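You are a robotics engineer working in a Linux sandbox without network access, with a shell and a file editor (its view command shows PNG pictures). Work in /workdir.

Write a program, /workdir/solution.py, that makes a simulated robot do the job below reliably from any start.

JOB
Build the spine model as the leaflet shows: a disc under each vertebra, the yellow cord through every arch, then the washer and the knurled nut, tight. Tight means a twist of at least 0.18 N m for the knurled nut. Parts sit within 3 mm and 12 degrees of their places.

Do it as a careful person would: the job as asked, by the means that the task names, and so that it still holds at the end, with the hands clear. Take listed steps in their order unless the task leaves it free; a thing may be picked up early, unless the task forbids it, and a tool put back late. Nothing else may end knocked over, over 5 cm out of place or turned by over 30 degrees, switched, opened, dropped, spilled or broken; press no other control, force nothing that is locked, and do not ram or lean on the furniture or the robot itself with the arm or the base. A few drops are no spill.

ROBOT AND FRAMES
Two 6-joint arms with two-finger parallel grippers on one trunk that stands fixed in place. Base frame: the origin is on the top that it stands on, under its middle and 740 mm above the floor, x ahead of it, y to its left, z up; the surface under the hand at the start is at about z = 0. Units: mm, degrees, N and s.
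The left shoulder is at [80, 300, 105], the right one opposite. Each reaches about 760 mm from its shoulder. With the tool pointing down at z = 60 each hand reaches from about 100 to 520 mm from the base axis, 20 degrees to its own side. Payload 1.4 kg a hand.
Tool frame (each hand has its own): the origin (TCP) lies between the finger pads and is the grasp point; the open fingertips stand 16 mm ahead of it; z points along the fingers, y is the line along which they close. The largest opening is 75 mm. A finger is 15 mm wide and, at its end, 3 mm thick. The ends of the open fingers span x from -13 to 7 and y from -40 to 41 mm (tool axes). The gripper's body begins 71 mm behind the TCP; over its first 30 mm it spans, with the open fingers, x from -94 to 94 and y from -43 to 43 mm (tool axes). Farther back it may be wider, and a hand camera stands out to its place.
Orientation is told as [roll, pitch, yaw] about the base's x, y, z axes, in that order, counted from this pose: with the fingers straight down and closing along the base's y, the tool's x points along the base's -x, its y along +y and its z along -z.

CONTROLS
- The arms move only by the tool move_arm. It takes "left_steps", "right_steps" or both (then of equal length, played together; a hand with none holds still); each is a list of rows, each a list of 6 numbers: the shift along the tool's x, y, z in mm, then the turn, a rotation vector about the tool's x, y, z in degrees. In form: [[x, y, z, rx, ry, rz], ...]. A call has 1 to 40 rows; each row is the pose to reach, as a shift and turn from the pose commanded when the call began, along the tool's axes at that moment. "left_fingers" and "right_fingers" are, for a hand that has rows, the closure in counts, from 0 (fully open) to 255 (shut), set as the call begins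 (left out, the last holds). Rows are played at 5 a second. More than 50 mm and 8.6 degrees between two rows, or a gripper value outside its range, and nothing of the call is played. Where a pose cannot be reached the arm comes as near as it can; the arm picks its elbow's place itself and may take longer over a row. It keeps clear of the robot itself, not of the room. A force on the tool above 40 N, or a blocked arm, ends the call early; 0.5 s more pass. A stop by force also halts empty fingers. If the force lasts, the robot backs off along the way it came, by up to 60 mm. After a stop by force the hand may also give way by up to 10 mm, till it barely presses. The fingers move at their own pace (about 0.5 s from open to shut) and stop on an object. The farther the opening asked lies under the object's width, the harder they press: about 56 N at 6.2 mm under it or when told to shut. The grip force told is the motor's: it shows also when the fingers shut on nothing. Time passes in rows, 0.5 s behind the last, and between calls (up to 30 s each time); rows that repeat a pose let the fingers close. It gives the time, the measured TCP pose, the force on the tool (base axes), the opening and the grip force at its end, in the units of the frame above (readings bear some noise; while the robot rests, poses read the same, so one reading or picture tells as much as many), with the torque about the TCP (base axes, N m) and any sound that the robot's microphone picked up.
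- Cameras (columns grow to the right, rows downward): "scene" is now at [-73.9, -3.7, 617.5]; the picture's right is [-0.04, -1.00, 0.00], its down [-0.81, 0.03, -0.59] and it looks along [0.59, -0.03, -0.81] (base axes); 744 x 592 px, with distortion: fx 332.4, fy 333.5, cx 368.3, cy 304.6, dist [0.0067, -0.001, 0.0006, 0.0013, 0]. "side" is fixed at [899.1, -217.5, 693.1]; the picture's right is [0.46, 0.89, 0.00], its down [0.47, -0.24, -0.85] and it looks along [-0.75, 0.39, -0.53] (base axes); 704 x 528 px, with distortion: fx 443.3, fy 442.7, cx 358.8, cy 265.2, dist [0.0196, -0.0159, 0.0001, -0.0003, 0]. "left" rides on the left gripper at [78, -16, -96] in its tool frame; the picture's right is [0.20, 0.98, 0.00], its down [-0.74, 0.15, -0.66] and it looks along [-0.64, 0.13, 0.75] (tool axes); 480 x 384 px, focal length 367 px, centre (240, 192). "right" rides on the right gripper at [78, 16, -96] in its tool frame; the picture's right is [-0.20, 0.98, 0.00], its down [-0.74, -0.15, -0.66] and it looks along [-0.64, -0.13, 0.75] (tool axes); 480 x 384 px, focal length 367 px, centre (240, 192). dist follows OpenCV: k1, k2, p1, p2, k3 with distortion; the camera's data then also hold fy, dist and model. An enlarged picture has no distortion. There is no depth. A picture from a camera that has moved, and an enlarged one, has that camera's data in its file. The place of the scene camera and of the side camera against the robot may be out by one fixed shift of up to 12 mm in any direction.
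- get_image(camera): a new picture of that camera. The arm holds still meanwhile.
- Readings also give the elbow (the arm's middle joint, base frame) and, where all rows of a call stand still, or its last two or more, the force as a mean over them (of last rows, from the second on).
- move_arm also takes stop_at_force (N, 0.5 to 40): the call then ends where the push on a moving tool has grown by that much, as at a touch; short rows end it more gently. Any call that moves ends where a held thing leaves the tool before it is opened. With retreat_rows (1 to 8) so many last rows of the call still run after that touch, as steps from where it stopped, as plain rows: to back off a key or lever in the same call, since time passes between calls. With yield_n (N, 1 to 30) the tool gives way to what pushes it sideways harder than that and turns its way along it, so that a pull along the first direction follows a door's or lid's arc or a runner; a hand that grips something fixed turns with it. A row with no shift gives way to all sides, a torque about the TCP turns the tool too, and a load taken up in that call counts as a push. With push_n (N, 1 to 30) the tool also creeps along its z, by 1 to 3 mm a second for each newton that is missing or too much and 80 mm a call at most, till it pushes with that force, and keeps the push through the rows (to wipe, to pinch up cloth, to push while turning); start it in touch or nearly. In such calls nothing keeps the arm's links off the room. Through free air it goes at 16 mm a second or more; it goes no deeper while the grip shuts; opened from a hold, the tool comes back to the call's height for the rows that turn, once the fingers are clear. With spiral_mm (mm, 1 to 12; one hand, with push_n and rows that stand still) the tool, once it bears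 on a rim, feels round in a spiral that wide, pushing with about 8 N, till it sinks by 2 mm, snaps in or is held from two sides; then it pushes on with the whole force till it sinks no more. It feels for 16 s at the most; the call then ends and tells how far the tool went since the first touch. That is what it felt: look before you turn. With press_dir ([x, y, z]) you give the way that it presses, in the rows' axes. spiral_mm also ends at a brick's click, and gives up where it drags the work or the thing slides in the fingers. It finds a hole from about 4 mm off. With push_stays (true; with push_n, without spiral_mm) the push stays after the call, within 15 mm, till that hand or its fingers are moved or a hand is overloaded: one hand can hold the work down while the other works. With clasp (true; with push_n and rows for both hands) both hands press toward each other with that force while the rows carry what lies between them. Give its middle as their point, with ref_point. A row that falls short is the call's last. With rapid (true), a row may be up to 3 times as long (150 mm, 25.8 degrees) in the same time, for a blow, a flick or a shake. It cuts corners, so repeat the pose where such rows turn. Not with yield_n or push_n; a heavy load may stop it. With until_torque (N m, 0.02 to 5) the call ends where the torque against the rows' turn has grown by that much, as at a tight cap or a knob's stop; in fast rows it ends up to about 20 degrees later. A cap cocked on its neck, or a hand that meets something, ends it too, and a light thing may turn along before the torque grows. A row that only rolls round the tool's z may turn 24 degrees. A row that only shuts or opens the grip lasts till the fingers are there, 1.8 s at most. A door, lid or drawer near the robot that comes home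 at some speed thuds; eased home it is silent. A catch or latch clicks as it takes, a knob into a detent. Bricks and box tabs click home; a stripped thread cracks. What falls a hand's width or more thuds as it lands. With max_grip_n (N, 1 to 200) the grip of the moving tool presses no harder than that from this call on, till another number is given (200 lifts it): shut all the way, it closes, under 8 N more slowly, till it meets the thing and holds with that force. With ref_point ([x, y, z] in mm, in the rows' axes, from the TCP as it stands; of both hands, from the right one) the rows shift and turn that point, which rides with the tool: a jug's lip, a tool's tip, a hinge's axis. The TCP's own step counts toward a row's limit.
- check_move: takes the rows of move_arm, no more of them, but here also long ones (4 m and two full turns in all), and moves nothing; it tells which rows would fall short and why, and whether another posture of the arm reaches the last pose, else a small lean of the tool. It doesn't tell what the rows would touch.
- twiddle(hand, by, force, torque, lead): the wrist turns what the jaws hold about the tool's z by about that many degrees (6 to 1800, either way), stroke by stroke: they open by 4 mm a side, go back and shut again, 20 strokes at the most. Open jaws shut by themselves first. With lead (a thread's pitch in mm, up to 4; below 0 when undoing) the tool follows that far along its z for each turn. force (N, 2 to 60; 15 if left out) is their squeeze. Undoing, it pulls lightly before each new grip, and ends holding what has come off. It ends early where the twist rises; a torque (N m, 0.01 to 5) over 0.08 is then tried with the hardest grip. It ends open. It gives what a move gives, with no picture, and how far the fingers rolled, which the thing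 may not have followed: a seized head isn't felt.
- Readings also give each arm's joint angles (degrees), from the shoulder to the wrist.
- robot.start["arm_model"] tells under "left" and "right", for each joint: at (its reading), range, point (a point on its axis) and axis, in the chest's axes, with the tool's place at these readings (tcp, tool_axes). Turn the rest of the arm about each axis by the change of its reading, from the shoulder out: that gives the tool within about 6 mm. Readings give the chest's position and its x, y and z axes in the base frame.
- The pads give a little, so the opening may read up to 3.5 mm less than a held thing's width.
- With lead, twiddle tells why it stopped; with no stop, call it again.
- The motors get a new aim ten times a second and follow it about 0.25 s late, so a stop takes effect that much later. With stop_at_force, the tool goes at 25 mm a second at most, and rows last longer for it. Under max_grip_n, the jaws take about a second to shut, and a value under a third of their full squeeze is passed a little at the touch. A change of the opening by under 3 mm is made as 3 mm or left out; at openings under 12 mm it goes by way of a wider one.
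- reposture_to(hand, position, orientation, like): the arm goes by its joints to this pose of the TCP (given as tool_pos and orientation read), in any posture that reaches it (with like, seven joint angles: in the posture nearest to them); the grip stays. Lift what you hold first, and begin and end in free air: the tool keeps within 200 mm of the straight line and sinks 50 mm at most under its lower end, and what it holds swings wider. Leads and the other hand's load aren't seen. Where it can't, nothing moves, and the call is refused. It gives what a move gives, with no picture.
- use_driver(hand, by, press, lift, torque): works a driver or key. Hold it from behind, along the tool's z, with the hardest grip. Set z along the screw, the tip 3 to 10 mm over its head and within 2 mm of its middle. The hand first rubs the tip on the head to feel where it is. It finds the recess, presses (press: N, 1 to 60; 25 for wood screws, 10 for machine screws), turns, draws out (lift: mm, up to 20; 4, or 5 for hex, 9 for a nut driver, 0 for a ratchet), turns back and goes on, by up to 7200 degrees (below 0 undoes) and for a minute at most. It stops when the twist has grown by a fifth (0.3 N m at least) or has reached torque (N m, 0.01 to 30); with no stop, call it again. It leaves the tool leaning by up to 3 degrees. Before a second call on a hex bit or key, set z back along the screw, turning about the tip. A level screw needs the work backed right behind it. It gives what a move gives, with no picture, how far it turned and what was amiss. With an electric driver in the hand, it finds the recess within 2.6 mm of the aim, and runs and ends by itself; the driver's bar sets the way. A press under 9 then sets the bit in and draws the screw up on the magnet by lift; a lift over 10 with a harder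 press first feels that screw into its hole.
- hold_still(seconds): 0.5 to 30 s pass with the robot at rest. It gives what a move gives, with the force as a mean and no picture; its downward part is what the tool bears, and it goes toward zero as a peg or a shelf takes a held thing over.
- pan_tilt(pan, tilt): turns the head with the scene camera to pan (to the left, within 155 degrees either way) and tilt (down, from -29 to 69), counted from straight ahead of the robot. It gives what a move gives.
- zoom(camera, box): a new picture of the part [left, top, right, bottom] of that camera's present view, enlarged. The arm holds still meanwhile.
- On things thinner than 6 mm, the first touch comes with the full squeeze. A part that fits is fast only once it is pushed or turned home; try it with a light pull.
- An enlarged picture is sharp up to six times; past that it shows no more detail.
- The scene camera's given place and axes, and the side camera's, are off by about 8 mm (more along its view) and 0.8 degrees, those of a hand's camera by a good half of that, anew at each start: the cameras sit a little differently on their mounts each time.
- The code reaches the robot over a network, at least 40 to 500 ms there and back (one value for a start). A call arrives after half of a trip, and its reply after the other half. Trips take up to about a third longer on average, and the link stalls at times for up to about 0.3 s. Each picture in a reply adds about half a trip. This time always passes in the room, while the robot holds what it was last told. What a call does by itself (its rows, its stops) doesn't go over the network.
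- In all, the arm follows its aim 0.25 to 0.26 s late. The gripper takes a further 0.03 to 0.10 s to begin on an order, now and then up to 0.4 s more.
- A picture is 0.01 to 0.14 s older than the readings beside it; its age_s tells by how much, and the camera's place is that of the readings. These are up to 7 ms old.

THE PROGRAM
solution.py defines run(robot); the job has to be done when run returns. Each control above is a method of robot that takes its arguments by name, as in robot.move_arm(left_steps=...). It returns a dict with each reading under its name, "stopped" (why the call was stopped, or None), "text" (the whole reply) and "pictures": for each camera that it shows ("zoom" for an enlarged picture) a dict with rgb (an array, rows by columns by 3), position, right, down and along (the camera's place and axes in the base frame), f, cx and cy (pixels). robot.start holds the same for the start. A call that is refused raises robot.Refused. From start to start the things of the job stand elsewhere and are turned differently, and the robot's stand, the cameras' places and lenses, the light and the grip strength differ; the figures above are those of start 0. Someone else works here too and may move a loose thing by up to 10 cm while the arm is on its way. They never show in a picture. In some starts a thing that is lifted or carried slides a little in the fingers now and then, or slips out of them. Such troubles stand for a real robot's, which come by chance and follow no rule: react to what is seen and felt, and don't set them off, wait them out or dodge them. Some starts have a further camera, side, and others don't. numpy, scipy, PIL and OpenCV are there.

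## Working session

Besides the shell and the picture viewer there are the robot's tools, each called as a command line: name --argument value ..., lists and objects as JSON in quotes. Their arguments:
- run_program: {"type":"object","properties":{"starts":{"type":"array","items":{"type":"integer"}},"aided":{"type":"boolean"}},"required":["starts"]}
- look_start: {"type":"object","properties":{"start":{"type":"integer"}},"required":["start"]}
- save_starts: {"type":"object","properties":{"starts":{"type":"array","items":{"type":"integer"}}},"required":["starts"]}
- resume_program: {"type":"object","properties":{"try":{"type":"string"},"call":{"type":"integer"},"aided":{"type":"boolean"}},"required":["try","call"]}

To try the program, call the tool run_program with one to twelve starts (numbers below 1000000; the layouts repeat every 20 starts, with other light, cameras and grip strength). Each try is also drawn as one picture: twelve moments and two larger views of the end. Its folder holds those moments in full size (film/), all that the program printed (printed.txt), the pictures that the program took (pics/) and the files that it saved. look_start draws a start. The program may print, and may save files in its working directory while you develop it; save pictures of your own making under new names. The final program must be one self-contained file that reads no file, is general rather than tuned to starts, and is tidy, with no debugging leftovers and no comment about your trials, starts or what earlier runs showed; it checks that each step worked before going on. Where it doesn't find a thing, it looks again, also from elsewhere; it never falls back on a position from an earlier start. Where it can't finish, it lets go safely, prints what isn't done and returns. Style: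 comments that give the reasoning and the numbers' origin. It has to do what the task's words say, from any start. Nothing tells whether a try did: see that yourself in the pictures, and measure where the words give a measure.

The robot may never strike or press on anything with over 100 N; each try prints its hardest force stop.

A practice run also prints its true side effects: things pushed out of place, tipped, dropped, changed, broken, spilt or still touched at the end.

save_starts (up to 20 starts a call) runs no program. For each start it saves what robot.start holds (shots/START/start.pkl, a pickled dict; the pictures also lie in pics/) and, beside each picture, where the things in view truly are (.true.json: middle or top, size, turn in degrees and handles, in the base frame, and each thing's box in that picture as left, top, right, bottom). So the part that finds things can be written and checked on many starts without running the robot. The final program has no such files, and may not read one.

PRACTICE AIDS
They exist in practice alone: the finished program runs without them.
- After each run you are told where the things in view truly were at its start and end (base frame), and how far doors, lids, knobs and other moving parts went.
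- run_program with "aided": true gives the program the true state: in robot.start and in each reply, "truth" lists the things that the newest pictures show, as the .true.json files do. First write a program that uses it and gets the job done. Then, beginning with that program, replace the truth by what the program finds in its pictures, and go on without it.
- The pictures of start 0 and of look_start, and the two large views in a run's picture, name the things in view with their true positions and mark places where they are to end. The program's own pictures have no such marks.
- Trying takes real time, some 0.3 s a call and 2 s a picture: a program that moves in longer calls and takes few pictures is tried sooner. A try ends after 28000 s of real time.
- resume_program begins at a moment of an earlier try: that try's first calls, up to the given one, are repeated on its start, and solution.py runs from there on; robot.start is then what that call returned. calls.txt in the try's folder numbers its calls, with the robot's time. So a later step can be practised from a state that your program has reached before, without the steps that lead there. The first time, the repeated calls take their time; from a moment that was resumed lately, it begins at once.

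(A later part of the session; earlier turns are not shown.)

```bash
cd /workdir && cat src/50_vision.py
```

```text
# ------------------------------------------------------------------ seeing

def picture_pose(picture):
    pose = rigid(picture['position'])
    pose[:3, :3] = Rotation.from_matrix(np.c_[picture['right'], picture['down'], picture['along']]).as_matrix()
    return pose


class Camera:
    """The scene camera or, with an arm, a hand's camera."""

    def __init__(self, link, name, arm=None):
        self.link, self.name, self.arm = link, name, arm
        picture = link.robot.start['pictures'][name]
        self.size = np.array(picture['rgb'].shape[1::-1])
        self.f, self.middle = picture['f'], np.array([picture['cx'], picture['cy']])
        self.given = self.carried(picture)
        self.mount = np.zeros(6)        # error of the given place, in the camera's own axes

    def carried(self, picture):
        """The picture's given pose against what carries the camera."""
        carrier = self.arm.fk(self.arm.read) if self.arm else np.eye(4)
        return np.linalg.inv(carrier) @ picture_pose(picture)

    @property
    def local(self):
        return self.given @ rigid(self.mount[:3], self.mount[3:])

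    @property
    def pose(self):
        return self.arm.pose @ self.local if self.arm else self.local

    def look(self, point=None, half=None):
        """A whole picture, or one enlarged to show this many mm round a point."""
        if point is None:
            return View(self, self.link.call('get_image', camera=self.name)['pictures'][self.name])
        seen = apply(np.linalg.inv(self.pose), point)
        # Enlarging more than six times shows nothing new.
        share = np.clip(2 * half * self.f * np.linalg.norm(seen) / seen[2] ** 2 / self.size[1], 1 / 6, 1)
        low = np.clip(self.middle + self.f * seen[:2] / seen[2] - share * self.size / 2, 0, (1 - share) * self.size)
        box = [int(v) for v in (*low, *(low + share * self.size))]
        return View(self, self.link.call('zoom', camera=self.name, box=box)['pictures']['zoom'])


class View:
    """A picture. Its pose is worked out anew each time, so it follows the calibration."""

    def __init__(self, camera, picture):
        self.camera, self.rgb, self.f = camera, np.asarray(picture['rgb'], np.uint8), picture['f']
        self.middle = np.array([picture['cx'], picture['cy']]) - 0.5    # given for pixel corners
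        self.given = camera.carried(picture)
        self.angles = camera.arm.q - camera.arm.offset if camera.arm else None

    @property
    def local(self):
        return self.given @ rigid(self.camera.mount[:3], self.camera.mount[3:])

    @property
    def pose(self):
        arm = self.camera.arm
        return arm.fk(self.angles + arm.offset) @ self.local if arm else self.local

    def pixels(self, points):
        seen = apply(np.linalg.inv(self.pose), points)
        return self.middle + self.f * seen[..., :2] / np.maximum(seen[..., 2:], 1)

    def border(self, points):
        """How many pixels inside the picture the points lie."""
        at = self.pixels(points)
        return np.minimum(at, np.array(self.rgb.shape[1::-1]) - 1 - at).min(axis=-1)

    def colours(self, points):
        """The picture resampled at a grid of points."""
        at = self.pixels(points).astype(np.float32)
        stride = np.median(np.linalg.norm(np.diff(at, axis=1), axis=2))
        rgb = cv2.GaussianBlur(self.rgb, (0, 0), min(stride, 20) / 2.5) if stride > 1.3 else self.rgb
        return cv2.remap(rgb, at[..., 0], at[..., 1], cv2.INTER_CUBIC, borderMode=cv2.BORDER_REPLICATE)


def on_level(eye, through, z):
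    """Where the ray from the eye through a point reaches height z."""
    return eye + (through - eye) * (z - eye[2]) / (through[2] - eye[2])


class Patch:
    """An upright cut-out of a view round a point, measured in mm at that point's distance.

    Outlines are matched against the direction of its edges, whose strength is capped,
    so neither the light nor the background's contrast matters much.
    """

    def __init__(self, view, centre, half, scale, tone, screens=None, smear=0.0):
        self.view, self.centre, self.scale = view, np.asarray(centre, float), scale
        self.eye = view.pose[:3, 3]
        self.depth = np.linalg.norm(self.centre - self.eye)
        along = unit(self.centre - self.eye)
        right = unit(np.cross(along, UP))
        self.axes = np.array([right, np.cross(along, right), along])
        self.half = int(half * scale)
        ticks = np.arange(-self.half, self.half + 1) / scale
        points = self.point(np.stack(np.meshgrid(ticks, ticks), axis=-1))
        self.rgb = cv2.blur(view.colours(points), (1, 2 * int(smear * scale) + 1))
        self.shown = (view.border(points) > 2).astype(np.uint8)
        if screens is not None:
            spots, radii, depths = self.circles(screens[0], screens[1] + 1.5)
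            hides = (depths > 10) & (depths < self.depth + 10) & (np.abs(spots).max(axis=1) < half + radii)
            for spot, radius in zip(spots[hides] * scale + self.half, radii[hides] * scale):
                cv2.circle(self.shown, (int(spot[0]), int(spot[1])), int(radius), 0, -1)
        smooth = cv2.GaussianBlur(np.log(self.rgb.astype(np.float32) + 12), (0, 0), 1.0)
        gx, gy = (cv2.Scharr(smooth, -1, k, 1 - k) / 32 for k in (1, 0))
        strength = np.sqrt((gx * gx + gy * gy).mean(axis=2)) + 1e-6
        grain = max(0.008, 3 * np.percentile(strength, 25))
        # Two layers hold an edge's direction without its sign, two the rise of the thing's own tone.
        plain = np.dstack([(gx * gx - gy * gy).mean(axis=2), 2 * (gx * gy).mean(axis=2)])
        rise = np.dstack([gx @ tone, gy @ tone])
        self.toned = np.any(tone)
        self.field = np.dstack([plain / (strength * (strength + grain))[..., None],
                                rise / (np.linalg.norm(rise, axis=2, keepdims=True) + 2 * grain)])
        self.field = (self.field * self.shown[..., None]).astype(np.float32)

    def point(self, shift):
        return self.centre + shift @ self.axes[:2]

    def flat(self, points):
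        seen = (points - self.eye) @ self.axes.T
        return seen[..., :2] * self.depth / np.maximum(seen[..., 2:], 1)

    def circles(self, centres, radii):
        depth = (centres - self.eye) @ self.axes[2]
        return self.flat(centres), radii * self.depth / np.maximum(depth, 1), depth

    def at(self, image, spots):
        index = np.clip(np.round(spots * self.scale).astype(int) + self.half, 0, 2 * self.half)
        return image[index[:, 1], index[:, 0]]

    def scores(self, outline, reach):
        """The outline's fit, 1 at best, for every shift up to reach (across, down) in mm.

        An outline has a row for each sample: x, y, outward normal, weight, and 1 if the
        thing's tone falls outward there.
        """
        half = self.half - np.round(np.broadcast_to(reach, 2) * self.scale).astype(int)
        spots = outline[:, :2] * self.scale + half
        keep = ((spots >= 0) & (spots < 2 * half)).all(axis=1)
        spots, (nx, ny, weight, edge) = spots[keep], outline[keep, 2:].T
        signed = 0.5 * edge * self.toned
        values = np.c_[(1 - signed) * (nx * nx - ny * ny), (1 - signed) * 2 * nx * ny, -signed * nx, -signed * ny]
        template = np.zeros((2 * half[1] + 1, 2 * half[0] + 1, 4), np.float32)
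        for corner in ((0, 0), (0, 1), (1, 0), (1, 1)):
            cell = spots.astype(int) + corner
            share = (1 - np.abs(spots - cell)).prod(axis=1) * weight / outline[:, 4].sum()
            np.add.at(template, (cell[:, 1], cell[:, 0]), values * share[:, None])
        return cv2.matchTemplate(self.field, template, cv2.TM_CCORR)

    def match(self, outline, reach):
        """The best fit and the shift that gives it."""
        scores = self.scores(outline, reach)
        row, column = np.unravel_index(np.argmax(scores), scores.shape)
        top = np.array([summit(scores[row], column), summit(scores[:, column], row)])
        return scores[row, column], (top - (np.array(scores.shape[::-1]) - 1) / 2) / self.scale

    def adjust(self, outline_of, doubts):
        """The values (mm or degrees, each about 0) that lay an outline finely on the edges near it."""
        outline = outline_of(np.zeros(len(doubts)))
        outline = outline[self.at(self.shown, outline[:, :2]) > 0]
        if len(outline) < 8:
            return np.zeros(len(doubts))
        spots, normals = outline[:, :2], outline[:, 2:4]
        rates = []
        for change in np.eye(len(doubts)):
            other = outline_of(change)[:, :4]
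            other = other[cKDTree(other * [1, 1, 3, 3]).query(outline[:, :4] * [1, 1, 3, 3])[1]]
            rates.append(((other[:, :2] - spots) * unit(normals + other[:, 2:])).sum(axis=1))
        rates = np.clip(np.transpose(rates), -1.3, 1.3)
        ticks = np.arange(-25, 26) / 10
        at = ((spots[:, None] + ticks[:, None] * normals[:, None]) * self.scale + self.half).astype(np.float32)
        across = cv2.remap(cv2.GaussianBlur(self.rgb.astype(np.float32), (0, 0), 0.7), at, None, cv2.INTER_CUBIC)
        steep = (np.gradient(across, 0.1 * self.scale, axis=1) ** 2).mean(axis=2) + 1e-3
        values = np.zeros(len(doubts))
        for window in np.geomspace(1.0, 0.9 / self.scale, 14):
            pull = steep * np.exp(-0.5 * ((ticks - (rates @ values)[:, None]) / window) ** 2) + 1e-12
            # An edge counts in full from about three grey levels a pixel, and is good to 0.3 mm.
            weight = outline[:, 4] * pull.max(axis=1) / (pull.max(axis=1) + 9) / 0.3 ** 2
            values = np.linalg.solve(rates.T * weight @ rates + np.diag(1 / np.square(doubts)),
                                     rates.T * weight @ (pull @ ticks / pull.sum(axis=1)))
        return values

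    def locate(self, outline, reach):
        """The best fit of a rigid outline, and its finely adjusted shift."""
        score, shift = self.match(outline, reach)
        doubts = np.clip(np.broadcast_to(reach, 2), 1e-3, 1)
        return score, shift + self.adjust(lambda more: outline + np.r_[shift + more, 0, 0, 0, 0], doubts)

    def share_shown(self, outline, shift):
        return np.average(self.at(self.shown, outline[:, :2] + shift), weights=outline[:, 4])


def summit(values, index):
    """The top of the parabola through a maximum and its neighbours."""
    if not 0 < index < len(values) - 1:
        return float(index)
    before, top, after = values[index - 1:index + 2]
    return index + 0.5 * (before - after) / min(before - 2 * top + after, -1e-9)


def samples(polygon, weight=1.0, edge=1.0):
    """Outline rows along a closed convex polygon, about one to the mm."""
    sides = np.roll(polygon, -1, axis=0) - polygon
    along = np.r_[0, np.cumsum(np.linalg.norm(sides, axis=1))]
    count = int(along[-1]) + 8
    at = (np.arange(count) + 0.5) * along[-1] / count
    k = np.searchsorted(along, at) - 1
    spots = polygon[k] + unit(sides[k]) * (at - along[k])[:, None]
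    normals = unit(sides[k])[:, ::-1] * [1, -1]
    normals *= np.sign(((spots - polygon.mean(axis=0)) * normals).sum())
    return np.c_[spots, normals, np.full(count, weight * along[-1] / count), np.full(count, edge)]


CIRCLE = level(np.arange(0, 360, 7.5))


def silhouette(clouds):
    """The outline of the union of the convex hulls of some flat point clouds."""
    hulls = [cv2.convexHull(cloud.astype(np.float32))[:, 0].astype(float) for cloud in clouds]
    outline = np.vstack([samples(hull) for hull in hulls])
    low = outline[:, :2].min(axis=0) - 2
    filled = np.zeros(((outline[:, :2].max(axis=0) + 2 - low) * 4).astype(int)[::-1], np.uint8)
    for hull in hulls:
        cv2.fillConvexPoly(filled, np.round((hull - low) * 4).astype(np.int32), 1)
    outside = np.round((outline[:, :2] + 0.5 * outline[:, 2:4] - low) * 4).astype(int)
    return outline[filled[outside[:, 1], outside[:, 0]] == 0]


def rod_clouds(patch, shape, pose):
    ends = [patch.circles(apply(pose, end.reshape(-1, 3)), shape.radii) for end in (shape.starts, shape.ends)]
    return list(np.hstack([spots[:, None] + radii[:, None, None] * CIRCLE[::2, :2] for spots, radii, _ in ends]))


def part_outline(patch, kind, pose):
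    """A part's silhouette, the near rim of its top and the rim of its hole."""
    def ring(half_axes, z):
        return patch.flat(apply(pose, CIRCLE * [*half_axes, 0] + z * UP))

    clouds = [np.vstack([ring(kind.half_axes - inset, z) for inset, z in rings]) for rings in kind.pieces]
    outline = [silhouette(clouds + rod_clouds(patch, kind.shape, pose))]
    # The top's edges fade out as the view gets grazing.
    plain = min(1, 5 * unit(patch.eye - pose[:3, 3] - kind.height * pose[:3, 2]) @ pose[:3, 2] - 0.15)
    if plain > 0:
        rim = samples(ring(kind.half_axes - kind.pieces[-1][-1][0], kind.height), plain * (0.5 if kind.hue is None else 0.2), 0)
        hole = ring([kind.hole] * 2, kind.height)
        inward = unit(np.roll(hole, 1, axis=0) - np.roll(hole, -1, axis=0))[:, ::-1] * [-1, 1]
        outline += [rim[rim[:, 2:4] @ (patch.axes[:2] @ pose[:3, 2]) < 0],
                    np.c_[hole, inward, np.tile([1.3 * plain, kind is DISC], (len(hole), 1))]]
    return np.vstack(outline)


class Sighting:
    """A part's match in one view, sought up to reach mm from where it is expected."""

    def __init__(self, view, part, reach, scale, screens=None):
        self.kind, self.reach = part.kind, reach
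        shape = part.kind.shape
        extent = np.linalg.norm(np.maximum(-shape.low, shape.high) * [1, 0, 1]) + 6
        # A disc is lighter than the mat, but not than what shows behind it once it is lifted.
        tone = part.kind.tone * (part.kind is not DISC or part.place[2] < 40)
        self.patch = Patch(view, part.top, extent + np.max(reach), scale, tone, screens)
        self.fit(part.pose)

    def fit(self, pose):
        """Match the part as it is turned in this pose."""
        part = Part(self.kind, pose).with_top(self.patch.centre)
        self.outline = part_outline(self.patch, self.kind, part.pose)
        score, self.shift = self.patch.match(self.outline, self.reach)
        self.shown = self.patch.share_shown(self.outline, self.shift)
        self.score = score / max(self.shown, 0.5)
        self.part = part.with_top(self.patch.point(self.shift))
        return score

    def sharpen(self, depth=5.0, axes=(), turn=4.0, across=1.0):
        """Fit finely; the distance, told by the apparent size, and the turns may change by about so much."""
        start = self.part

        def changed(values):
            pose = turned(start.pose, values[3:] @ np.reshape(axes, (-1, 3)), start.top)
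            return moved(pose, values[:2] @ self.patch.axes[:2] + values[2] * unit(start.top - self.patch.eye))

        values = self.patch.adjust(lambda v: part_outline(self.patch, self.kind, changed(v)),
                                   [across, 1, depth] + [turn] * len(axes))
        self.part = Part(self.kind, changed(values))
        self.shift = self.patch.flat(self.part.top)
        self.outline = part_outline(self.patch, self.kind, self.part.pose) - np.r_[self.shift, 0, 0, 0, 0]
        return self

    def at_height(self, z):
        """The part slid along the line of sight until its top is at height z."""
        return self.part.with_top(on_level(self.patch.eye, self.part.top, z))

    def colour(self, radius, percentile=50):
        """Hue, saturation and value on a circle round the hole."""
        spots = self.patch.flat(apply(self.part.pose, CIRCLE * radius + self.kind.height * UP))
        shown = self.patch.at(self.patch.shown, spots) > 0
        rgb = np.percentile(self.patch.at(self.patch.rgb, spots[shown] if shown.any() else spots), percentile, axis=0)
        return cv2.cvtColor(np.uint8([[rgb]]), cv2.COLOR_RGB2HSV)[0, 0].astype(float)

    def convinces(self, least=0.5):
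        """Whether the outline fits and the top has the right colour."""
        hue, saturation, value = self.colour(9)
        if self.kind.hue is not None:
            nearest = min(VERTEBRAE, key=lambda kind: abs(wrap(2 * (kind.hue - hue))))
            return self.score > least and saturation > 80 and nearest is self.kind
        dark = value < 0.52 * self.colour(self.kind.radius + 6, 80)[2]
        return self.score > least and (dark if self.kind is NUT else not dark and saturation < 80)


def orient(sightings, axes, steps):
    """Turn a part about these axes, by ever finer steps, while its sightings fit it better."""
    def total(pose):
        return np.mean([sighting.fit(pose) for sighting in sightings])

    best = sightings[0].part.pose
    score = total(best)
    for step in steps:
        for _ in range(4):
            poses = [rigid(turn=way * step * np.array(axis)) @ best for axis in axes for way in (-1, 1)]
            scores = [total(pose) for pose in poses]
            if max(scores) <= score:
                break
            best, score = poses[np.argmax(scores)], max(scores)
    return total(best)


def find_yaw(sighting):
    poses = [rigid(turn=yaw * UP) for yaw in range(0, 360, 12)]
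    sighting.fit(max(poses, key=sighting.fit))


def find_attitude(sightings, may_lean):
    """Refine a lying part's turn; it counts as leaning only if that fits clearly better."""
    yaw = [UP] if sightings[0].kind in VERTEBRAE else []
    first = sightings[0].part
    for sighting in sightings:
        sighting.fit(rigid(turn=first.yaw * UP))
    flat_score = orient(sightings, yaw, (6, 3, 1.5) if yaw else ())
    best = sightings[0].part.pose
    if may_lean:
        leaning = [first.pose] + [rigid(turn=22 * axis) @ best for axis in level(np.arange(0, 360, 45))]
        sightings[0].fit(max(leaning, key=lambda pose: sum(sighting.fit(pose) for sighting in sightings)))
        score = orient(sightings, yaw + [(1, 0, 0), (0, 1, 0)], (8, 4, 2))
        if score > flat_score + 0.04 and sightings[0].part.slope > 9:
            best = sightings[0].part.pose
    for sighting in sightings:
        sighting.fit(best)


class Plan:
    """Several views joined into one that looks straight down."""

    pose = rigid((-1e3, 0, 1e6))

    def __init__(self, views):
        self.views = views

    def border(self, points):
        return np.max([view.border(points) for view in self.views], axis=0)

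    def colours(self, points):
        best = np.argmax([view.border(points) for view in self.views], axis=0)
        return np.choose(best[..., None], [view.colours(points) for view in self.views])

    def view_of(self, point):
        return max(self.views, key=lambda view: view.border(point))


def find_plate(plan, near, half_sides, corner, tone, yaws, reach, scale):
    """Fit and pose of a level rectangle with round corners."""
    patch = Patch(plan, near, np.hypot(*half_sides) + reach + 4, scale, np.float32(tone))
    rim = CIRCLE * corner + np.sign(CIRCLE + 1e-6) * [half_sides[0] - corner, half_sides[1] - corner, 0]
    fits = [(*patch.match(silhouette([patch.flat(apply(rigid(near, yaw * UP), rim))]), reach), yaw) for yaw in yaws]
    score, shift, yaw = max(fits, key=lambda fit: fit[0])
    return score, rigid(patch.point(shift), yaw * UP)


def find_cord_tip(view, tip, reach, scale, screens=None):
    """Patch, fit and shift of the cord's last 25 mm; it tapers over the last 9."""
    patch = Patch(view, tip, reach + 28, scale, hue_tone(25), screens)
    rings = [(np.cos(a), 9 * np.sin(a) - 9) for a in np.linspace(0, np.pi / 2, 8)] + [(1, -60)]
    outline = silhouette([patch.flat(np.vstack([tip + r * CORD_RADIUS * CIRCLE + z * UP for r, z in rings]))])
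    outline = outline[outline[:, 1] < 22]
    outline[outline[:, 1] < 5, 4] *= 2          # only the end tells the height
    score, shift = patch.locate(outline, reach)
    show('cord', patch, outline, shift, score)
    return patch, score, shift


def candidates(plan, kind, mat):
    """The likeliest places of a part's top, from its hole and its colour or rim."""
    patch = Patch(plan, apply(mat, [70, 30, kind.height]), 410, 1.0, kind.tone)
    outline = [samples(kind.hole * CIRCLE[:, :2], 3.0, kind is DISC) * [1, 1, -1, -1, 1, 1]]
    if kind.hue is None:
        outline.append(samples((kind.radius - 0.5) * CIRCLE[:, :2]))
    scores = patch.scores(np.vstack(outline), 385)
    if kind.hue is not None:
        hue, saturation, _ = cv2.split(cv2.cvtColor(patch.rgb, cv2.COLOR_RGB2HSV))
        alike = np.clip(1.5 - np.abs(wrap(2.0 * hue - 2 * kind.hue)) / 16, 0, 1) * (saturation > 90)
        scores = scores + cv2.blur(alike, (25, 25))[25:-25, 25:-25] - 0.7
    rows, columns = np.nonzero((scores == ndimage.maximum_filter(scores, 31)) & (scores > 0.12))
    places = patch.point(np.c_[columns, rows] - 385.0)[np.argsort(-scores[rows, columns])]
    # The leaflet, which stands 178 mm behind the mat's middle, shows look-alikes of every part.
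    on_mat = apply(np.linalg.inv(mat), places)
    return places[(on_mat[:, 0] < 178) | (np.abs(on_mat[:, 1]) > 205 + 0.25 * (on_mat[:, 0] - 178))]


def inside_mat(mat, point):
    """How far inside the mat's edge a point lies."""
    return (MAT_HALF - np.abs(apply(np.linalg.inv(mat), point)[..., :2])).min(axis=-1)


def rod_patch(view, foot, low, high, reach, scale, screens=None):
    """Patch and outline of the rod between two heights; smearing it lengthwise smooths the thread."""
    patch = Patch(view, foot + (low + high) / 2 * UP, max((high - low) / 2 + 1, reach + 6), scale, WASHER.tone, screens, 1.0)
    heights = np.arange(low, high)
    spots, radii, _ = patch.circles(foot + np.outer(heights, UP), np.where(heights > THREAD_START, THREAD_RADIUS, ROD_RADIUS))
    return patch, np.array([[x + side * r, y, side, 0, 1, 0] for (x, y), r in zip(spots, radii) for side in (-1, 1)])


def find_rod(cuts, near, reach):
    """The place on which several patches of the rod agree; one alone is easily misled by the cord."""
    ticks = np.arange(-reach, reach, 0.2)
    shifts = np.array([(x, y, 0) for x in ticks for y in ticks])
    total = 0
    for patch, outline in cuts:
        fits = patch.scores(outline, (reach, 0))[0]
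        total += np.interp(shifts @ patch.axes[0], (np.arange(len(fits)) - len(fits) // 2) / patch.scale, fits, 0, 0)
    return near + shifts[np.argmax(total)]


def find_fingertip(view, arm, side):
    """Patch, fit and shift of one fingertip of the hand that carries the camera."""
    inner = side * arm.width / 2
    patch = Patch(view, apply(arm.pose, [FINGER_EDGE, inner, 16]), 30, 3.0, NUT.tone)
    outline = silhouette([patch.flat(apply(arm.pose, FINGERTIP * [1, side, 1] + [FINGER_EDGE, inner, 16]))])
    outline = outline[np.linalg.norm(outline[:, :2], axis=1) < 14]
    score, shift = patch.locate(outline, 14)
    show('tip', patch, outline, shift, score)
    return patch, score, shift
```

```bash
cd /workdir && cat src/60_calibration.py src/70_bench.py
```

```text
# ------------------------------------------------------------- calibration

class Landmark:
    """A point whose place the calibration may change by about doubt (x, y, z)."""

    def __init__(self, place, doubt):
        self.first, self.doubt, self.change = place, np.array(doubt, float), np.zeros(3)

    @property
    def place(self):
        return self.first + self.change


class Calibration:
    """Fits joint offsets, camera mounts and landmarks so that all lines of sight agree."""

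    def __init__(self, cameras):
        self.cameras, self.sights, self.fingertips = cameras, [], []

    @staticmethod
    def across(patch, shift):
        """Two directions square to the line of sight, in the camera's axes."""
        ray = unit(patch.point(shift) - patch.eye)
        right = unit(np.cross(ray, UP))
        return np.array([right, np.cross(ray, right)]) @ patch.view.pose[:3, :3]

    def note(self, patch, shift, landmark, ways=2):
        """The patch's centre, which is fixed to the landmark, was seen shifted by this much."""
        self.sights.append((patch.view, self.across(patch, shift)[:ways], landmark, patch.centre - landmark.place))

    def note_fingertip(self, patch, shift):
        spot = apply(np.linalg.inv(patch.view.camera.arm.pose), patch.centre)
        self.fingertips.append((patch.view, self.across(patch, shift), spot))

    def solve(self):
        # The doubts of joints and mounts are those of the robot's description.
        unknowns = [(camera.arm.offset, np.full(6, 2.5)) for camera in self.cameras if camera.arm]
        unknowns += [(camera.mount, np.array([5, 5, 7, .4, .4, .4]) * (1 if camera.arm else 2)) for camera in self.cameras]
        unknowns += [(mark.change, mark.doubt) for mark in dict.fromkeys(sight[2] for sight in self.sights)]
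        views = list(dict.fromkeys(sight[0] for sight in self.sights))
        cuts = np.cumsum([len(doubt) for _, doubt in unknowns])[:-1]

        def misses(x):
            for (value, doubt), share in zip(unknowns, np.split(x, cuts)):
                value[:] = share * doubt
            poses = {view: view.pose for view in views}
            seen = [(across, poses[view], mark.place + extra) for view, across, mark, extra in self.sights]
            seen += [(across, view.local, spot) for view, across, spot in self.fingertips]
            # Play in the joints lets a line of sight stray by about 2 mrad; a false match counts little.
            angles = np.concatenate([across @ unit((point - pose[:3, 3]) @ pose[:3, :3])
                                     for across, pose, point in seen]) / 0.002
            self.stray = np.median(np.abs(angles)) * 2
            return np.r_[angles / (1 + (angles / 3) ** 2) ** 0.3, x]

        start = np.concatenate([value / doubt for value, doubt in unknowns])
        misses(least_squares(misses, start, method='lm', ftol=1e-4, max_nfev=15 * len(start)).x)


# --------------------------------------------------------------- the bench

POST = Shape(rods=[((0, 0, 0), (0, 0, 50), 55), ((0, 0, 50), (-60, 0, 600), 40)])
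# In the mat's frame: the leaflet leans back behind it, equipment stands right of it, a cloth lies left.
LEAFLET, LEAFLET_POSE = Shape(boxes=[[(0, -210, -80), (150, 210, 310)]]), rigid((168, 0, -MAT_TOP), (0, 20, 0))
NEIGHBOURS = Shape(boxes=[[(-160, -700, -10), (420, -292, 100)], [(40, 340, -10), (380, 620, 60)]])


class Bench:
    """What is known of the table, and the looking and travelling that keeps it known."""

    def __init__(self, robot):
        self.link = Link(robot)
        self.arms = [Arm(self.link, name) for name in ('left', 'right')]
        self.scene = Camera(self.link, 'scene')
        self.eyes = {arm: Camera(self.link, arm.name, arm) for arm in self.arms}
        self.mat = self.stand = None
        self.base_seen = None           # the stand's base plate in the scene camera's frame
        self.loose, self.stack = [], []

    def other(self, arm):
        return self.arms[arm is self.arms[0]]

    def things(self, arm, but=()):
        """All that this arm has to keep clear of, but for some parts or shapes."""
        things = [(POST, np.eye(4)), (LEAFLET, self.mat @ LEAFLET_POSE), (NEIGHBOURS, self.mat)]
        things += [(shape, self.stand) for shape in (ROD, CORD, PEDESTAL) if shape not in but]
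        things += [(part.kind.shape, part.pose) for part in self.loose + self.stack if part not in but]
        other = self.other(arm)
        return things if other in but else things + [other]

    def screens(self, but=()):
        """Centres and radii of balls that stand for what may hide something from a camera."""
        balls = [(centres[0], radii) for centres, radii in (arm_balls(arm, arm.q[None]) for arm in self.arms)]
        things = [(shape, self.stand) for shape in (ROD, CORD, PEDESTAL) if shape not in but]
        things += [(part.kind.shape, part.pose) for part in self.loose + self.stack if part not in but]
        balls += [(apply(pose, shape.balls[:, :3]), shape.balls[:, 3]) for shape, pose in things]
        return np.vstack([centres for centres, _ in balls]), np.concatenate([radii for _, radii in balls])

    def rest(self, arm):
        """A posture swung outward and high, clear of the mat and of the scene camera's view of it."""
        azimuth = 55 * arm.side
        return arm.ik(hand_pose(arm.points[0] * [1, 1, 0] + 230 * level(azimuth) + 260 * UP, 45, azimuth))[0]

    def make_way(self, arm, postures, margin=10.0):
        """Send the other arm to rest if it is near these postures of this one."""
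        other = self.other(arm)
        if arms_apart(arm, postures, other, load=arm.load).min() < margin:
            other.follow(find_way(other, self.rest(other), self.things(other)))

    def go(self, arm, posture, margin=14.0):
        """Travel to a posture by a free way."""
        self.make_way(arm, posture[None])
        if np.abs(posture - arm.q).max() > 0.5:
            arm.follow(find_way(arm, posture, self.things(arm), margin), 120 if arm.load else 170)

    def vantages(self, arm, point, wishes, margin=20.0, but=()):
        """Those postures that are free and from which the hand's camera sees a point.

        A wish is (distance, tilt, azimuth, dip); dip is the angle by which the point is to
        appear under the fingertips.
        """
        eye = self.eyes[arm].local[:3, 3]
        poses = []
        for distance, tilt, azimuth, dip in wishes:
            ray = apply(rigid(turn=(0, dip, 0)), unit([FINGER_EDGE, 0, 16] - eye))
            poses.append(hand_pose(point, tilt, azimuth) @ rigid(-eye - distance * ray))
        postures, room = arm.ik(np.array(poses))
        postures = postures[room > 4]
        if len(postures):
            postures = postures[clearance(arm, postures, self.things(arm, but), load=arm.load) >= margin]
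        return postures

    def get_ready(self):
        """Raise and swing out both arms, then find the mat and the stand."""
        for arm in self.arms:
            arm.slide(hand_pose(arm.pose[:3, 3] + [-20, 0, 70], 25, 0))
            arm.follow([self.rest(arm)])
        plan = self.overview()
        score, self.mat = find_plate(plan, (330, 10, MAT_TOP), MAT_HALF, 12, (-2, 1, 1), range(-25, 26), 130, 0.4)
        fit, base = self.find_base(plan, 0)
        self.base_seen = np.linalg.inv(self.scene.pose) @ base
        log('mat', score, self.mat[:3, 3], bearing(self.mat[:3, 0]), 'base', fit, base[:3, 3])
        view = self.scene.look(base[:3, 3] + 200 * UP, 90)
        ways = [base @ rigid(turn=yaw * UP) @ rigid((-BASE_BEHIND, 0, -BASE_TOP / 2)) for yaw in (0, 90, 180, 270)]
        fits = [find_cord_tip(view, apply(stand, CORD_TIP), 10, 1.5)[1] for stand in ways]
        log('cord', np.array(fits))
        if min(score, fit, max(fits)) < 0.25:
            raise Trouble('the mat with the stand on it is not to be seen')
        self.stand = ways[np.argmax(fits)]
        return plan, view

    def find_base(self, plan, yaw):
        """Fit and pose of the stand's square base plate, turned by about this yaw."""
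        # Its dark front wall lengthens it in the picture, so it is sought at half its height.
        plate = (BASE_HALF + 1, BASE_HALF + 1), 20, NUT.tone
        rough = find_plate(plan, apply(self.mat, BASE_TOP / 2 * UP), *plate, yaw + np.arange(-45, 45, 3), 200, 0.6)[1]
        return find_plate(plan, rough[:3, 3], *plate, bearing(rough[:3, 0]) + np.arange(-3, 3.1, 0.5), 5, 1.2)

    def as_calibrated(self, seen, height):
        """A level pose that was noted in the scene camera's frame."""
        pose = self.scene.pose @ seen
        return rigid(on_level(self.scene.pose[:3, 3], pose[:3, 3], height), bearing(pose[:3, 0]) * UP)

    def move_stand(self, motion):
        self.stand = motion @ self.stand
        self.base_seen = np.linalg.inv(self.scene.pose) @ motion @ self.scene.pose @ self.base_seen
        for part in self.stack:
            part.pose = motion @ part.pose

    def ground(self, points, margin=0.0):
        """The height of table, mat or base plate under points; the margin widens the upper ones."""
        on_base = np.abs(apply(np.linalg.inv(self.stand), points) - [BASE_BEHIND, 0, 0])[..., :2].max(axis=-1)
        return MAT_TOP * (inside_mat(self.mat, points) > -margin) + BASE_TOP * (on_base < BASE_HALF + margin)

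    def resting(self, sighting):
        """The sighted part at the height at which it can rest."""
        part, balls = sighting.part, sighting.kind.shape.balls
        above_lowest = part.top[2] - (apply(part.pose, balls[:, :3])[:, 2] - balls[:, 3]).min()
        for height in (MAT_TOP + BASE_TOP, MAT_TOP, 0):
            part = sighting.at_height(height + above_lowest)
            # A part that leans near an edge has its low side down below that edge.
            if self.ground(part.place, 4 if part.slope < 5 else -25) >= height:
                return part

    def overview(self):
        """Six enlargements by the scene camera that cover all that the arms can reach ahead."""
        return Plan([self.scene.look([x, y, MAT_TOP], 150) for x in (250, 520) for y in (-240, 20, 280)])

    def survey(self, plan):
        """Look in a plan for the parts that are neither stacked nor known; gives the new sightings."""
        found = {}
        for kind in VERTEBRAE + [DISC, NUT, WASHER]:
            placed = self.loose + self.stack + [arm.load[0] for arm in self.arms if arm.load]
            missing = ORDER.count(kind) - sum(part.kind is kind for part in placed)
            taken = np.array([part.place for part in self.loose] + [self.stand[:3, 3]])
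            tops = candidates(plan, kind, self.mat) if missing else []
            tops = [top for top in tops if np.linalg.norm((taken - top)[:, :2], axis=1).min() > 26
                    and NEIGHBOURS.distance(apply(np.linalg.inv(self.mat), [top]))[0] > -15]
            sightings = []
            for top in tops[:missing + 3]:
                sighting = Sighting(plan.view_of(top), Part(kind, np.eye(4)).with_top(top), 8, 1.2, self.screens())
                if kind in VERTEBRAE:
                    find_yaw(sighting)
                if sighting.convinces(0.15):
                    find_attitude([sighting], sighting.score < 0.55 or inside_mat(self.mat, top) < 25)
                show(kind.name + ('+' if sighting.convinces() else '-'), sighting)
                sightings += [sighting] * bool(sighting.convinces())
                if sum(sighting.score > 0.62 for sighting in sightings) == missing:
                    break
            for sighting in sorted(sightings, key=lambda s: -s.score)[:missing]:
                self.loose.append(self.resting(sighting))
                found[self.loose[-1]] = sighting
                log('found', kind.name, sighting.score, self.loose[-1].place, self.loose[-1].yaw, self.loose[-1].slope)
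        return found

    def review(self):
        """Rest both arms, forget the parts that are no longer where they were, and seek them anew."""
        for arm in self.arms:
            self.go(arm, self.rest(arm))
        plan = self.overview()
        before = self.as_calibrated(self.base_seen, MAT_TOP + BASE_TOP / 2)
        fit, base = self.find_base(plan, bearing(before[:3, 0]))
        motion = base @ np.linalg.inv(before)
        log('base', fit, base[:3, 3] - before[:3, 3], turn_of(motion)[2])
        # The plate's place and turn repeat to about 1.5 mm and 1 degree.
        if fit > 0.25 and max(np.linalg.norm(base[:3, 3] - before[:3, 3]), abs(turn_of(motion)[2])) > 3:
            self.move_stand(motion)
        for part in list(self.loose):
            sighting = Sighting(plan.view_of(part.top), part, 5, 1.2, self.screens([part]))
            if sighting.shown > 0.7 and not sighting.convinces():
                show('gone ' + part.kind.name, sighting)
                self.loose.remove(part)
        self.survey(plan)

    def search(self, kind):
        """Seek a missing part, if need be with the hands' cameras, which see behind the stand and the arms."""
        self.review()
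        behind = apply(np.linalg.inv(self.mat), self.stand[:3, 3]) * [0, 1, 0] + [120, 0, 0]
        for x, y in ((None, None), (0, 130), (-170, 60), (100, 250), (-100, 280)):
            for arm in self.arms:
                if any(part.kind is kind for part in self.loose):
                    return
                point = apply(self.mat, behind if x is None else [x, y * arm.side, 0])
                wishes = [(distance, tilt, bearing(point - arm.points[0]) - swing * arm.side, 15)
                          for swing in (25, 0) for distance in (280, 240) for tilt in (5, 20, 35)]
                for posture in self.vantages(arm, point, wishes, but=[self.other(arm)])[:1]:
                    self.go(arm, posture)
                    self.survey(Plan([self.eyes[arm].look()]))

    def calibrate(self, sightings, cord_view):
        """Look at the parts and the stand from many postures, and fit arms and cameras to that."""
        fit = Calibration([self.scene, *self.eyes.values()])
        marks = {part: Landmark(part.top, (15, 15, 0.3 if inside_mat(self.mat, part.place) > 25 else 6))
                 for part in sightings}
        cord = Landmark(apply(self.stand, CORD_TIP), (15, 15, 1.0))
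        for part, sighting in sightings.items():
            fit.sights.append((sighting.patch.view, fit.across(sighting.patch, sighting.shift), marks[part], 0))
        from_scene, mat_seen = list(fit.sights), np.linalg.inv(self.scene.pose) @ self.mat

        def measure(view, screens, reach, scale):
            screens = apply(view.pose, screens[0]), screens[1]
            for part, mark in marks.items():
                if view.camera.arm and view.border(mark.place) > 8:
                    sighting = Sighting(view, part.with_top(mark.place), reach, scale, screens)
                    if sighting.shown > 0.75 and sighting.convinces():
                        fit.note(sighting.patch, sighting.sharpen(1.0, [UP]).shift, mark)
            if view.border(cord.place) > 8:
                patch, score, shift = find_cord_tip(view, cord.place, reach, scale * 1.5, screens)
                if score > 0.55:
                    fit.note(patch, shift, cord)

        views = [(cord_view, (np.zeros((0, 3)), np.zeros(0)))]
        measure(*views[0], 10, 1.0)
        for arm in self.arms:
            for count, (point, wishes) in enumerate(self.calibration_looks(arm)):
                # Until a few looks are in, the hand may be 25 mm from where it is thought to be.
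                margin = 35 if count < 3 else 22
                postures = self.vantages(arm, point, wishes, margin)
                if not len(postures):
                    log('no vantage', count)
                    continue
                self.go(arm, postures[0], margin)
                view = self.eyes[arm].look()
                if not any(tip[0].camera.arm is arm for tip in fit.fingertips):
                    self.measure_fingertips(arm, fit)
                centres, radii = arm_balls(arm, arm.q[None])
                views.append((view, (apply(np.linalg.inv(view.pose), centres[0]), radii)))
                measure(*views[-1], 45 if count < 2 else 20, 0.8)
                fit.solve()
                log('cal', count, arm.pose[:3, 3], len(fit.sights), fit.stray, arm.offset, self.eyes[arm].mount)
            self.go(arm, self.rest(arm))
        # With all roughly right, every picture is measured anew and finely, now the rod too.
        fit.sights = from_scene
        for view, screens in views:
            measure(view, screens, 4, 2.0)
        fit.solve()
        near = self.stand[:3, 3] + cord.change * [1, 1, 0]
        cuts = [rod_patch(view, near, low, low + 50, 8, 2.5, (apply(view.pose, screens[0]), screens[1]))
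                for view, screens in views[1:] for low in (SEAT + 10, ROD_TOP - 70)
                if view.border(near + np.outer([low, low + 50], UP)).min() > 10]
        rod = Landmark(near, (15, 15, 1.0))
        agreed = find_rod(cuts, near, 8) - near
        for patch, outline in cuts:
            expected = np.array([agreed @ patch.axes[0], 0])
            score, shift = patch.locate(outline + np.r_[expected, 0, 0, 0, 0], (1.6, 0))
            show('rod', patch, outline, expected + shift, score)
            if score > 0.5:
                fit.note(patch, expected + shift, rod, ways=1)
        fit.solve()
        log('cal', len(fit.sights), fit.stray, *[(a.offset, self.eyes[a].mount) for a in self.arms], self.scene.mount)
        log('rod', rod.place, 'cord', cord.place - rod.place, bearing(cord.place - rod.place))
        if fit.stray > 4 or min(sum(sight[0].camera.arm is arm for sight in fit.sights) for arm in self.arms) < 12:
            raise Trouble('the arms could not be calibrated')
        self.stand = rigid([*rod.place[:2], MAT_TOP], bearing(cord.place - rod.place) * UP)
        self.mat = self.as_calibrated(mat_seen, MAT_TOP)
        for part, mark in marks.items():
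            part.pose = part.with_top(mark.place).pose

    def calibration_looks(self, arm):
        """Points and wishes for looks that spread over the postures which the job needs."""
        foot = self.stand[:3, 3]
        ahead = bearing(foot - arm.points[0])
        near = apply(self.mat, [0, 140 * arm.side, 0])
        looks = [(foot + 100 * UP, 310, 30, ahead + swing * arm.side) for swing in (0, -25, 35)]
        looks += [(near, 260, tilt, azimuth * arm.side) for tilt, azimuth in ((5, 10), (0, -100), (30, -30), (42, -50))]
        looks += [(foot + 190 * UP, 215, 45, ahead + swing * arm.side) for swing in (-35, 0, 35)]
        return [(point, [(distance + more, tilt + lean, azimuth, dip) for dip in (0, 10, 18)
                         for more in (0, 30, -25) for lean in (0, 8)]) for point, distance, tilt, azimuth in looks]

    def measure_fingertips(self, arm, fit):
        """The fingertips, seen at two openings, tie the camera to the fingers."""
        for width in (22, 75):
            arm.open_to(width)
            for side in (-1, 1):
                view = self.eyes[arm].look(apply(arm.pose, [4, side * width / 2, 10]), 22)
                patch, score, shift = find_fingertip(view, arm, side)
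                if score > 0.4:
                    fit.note_fingertip(patch, shift)
        fit.solve()
```

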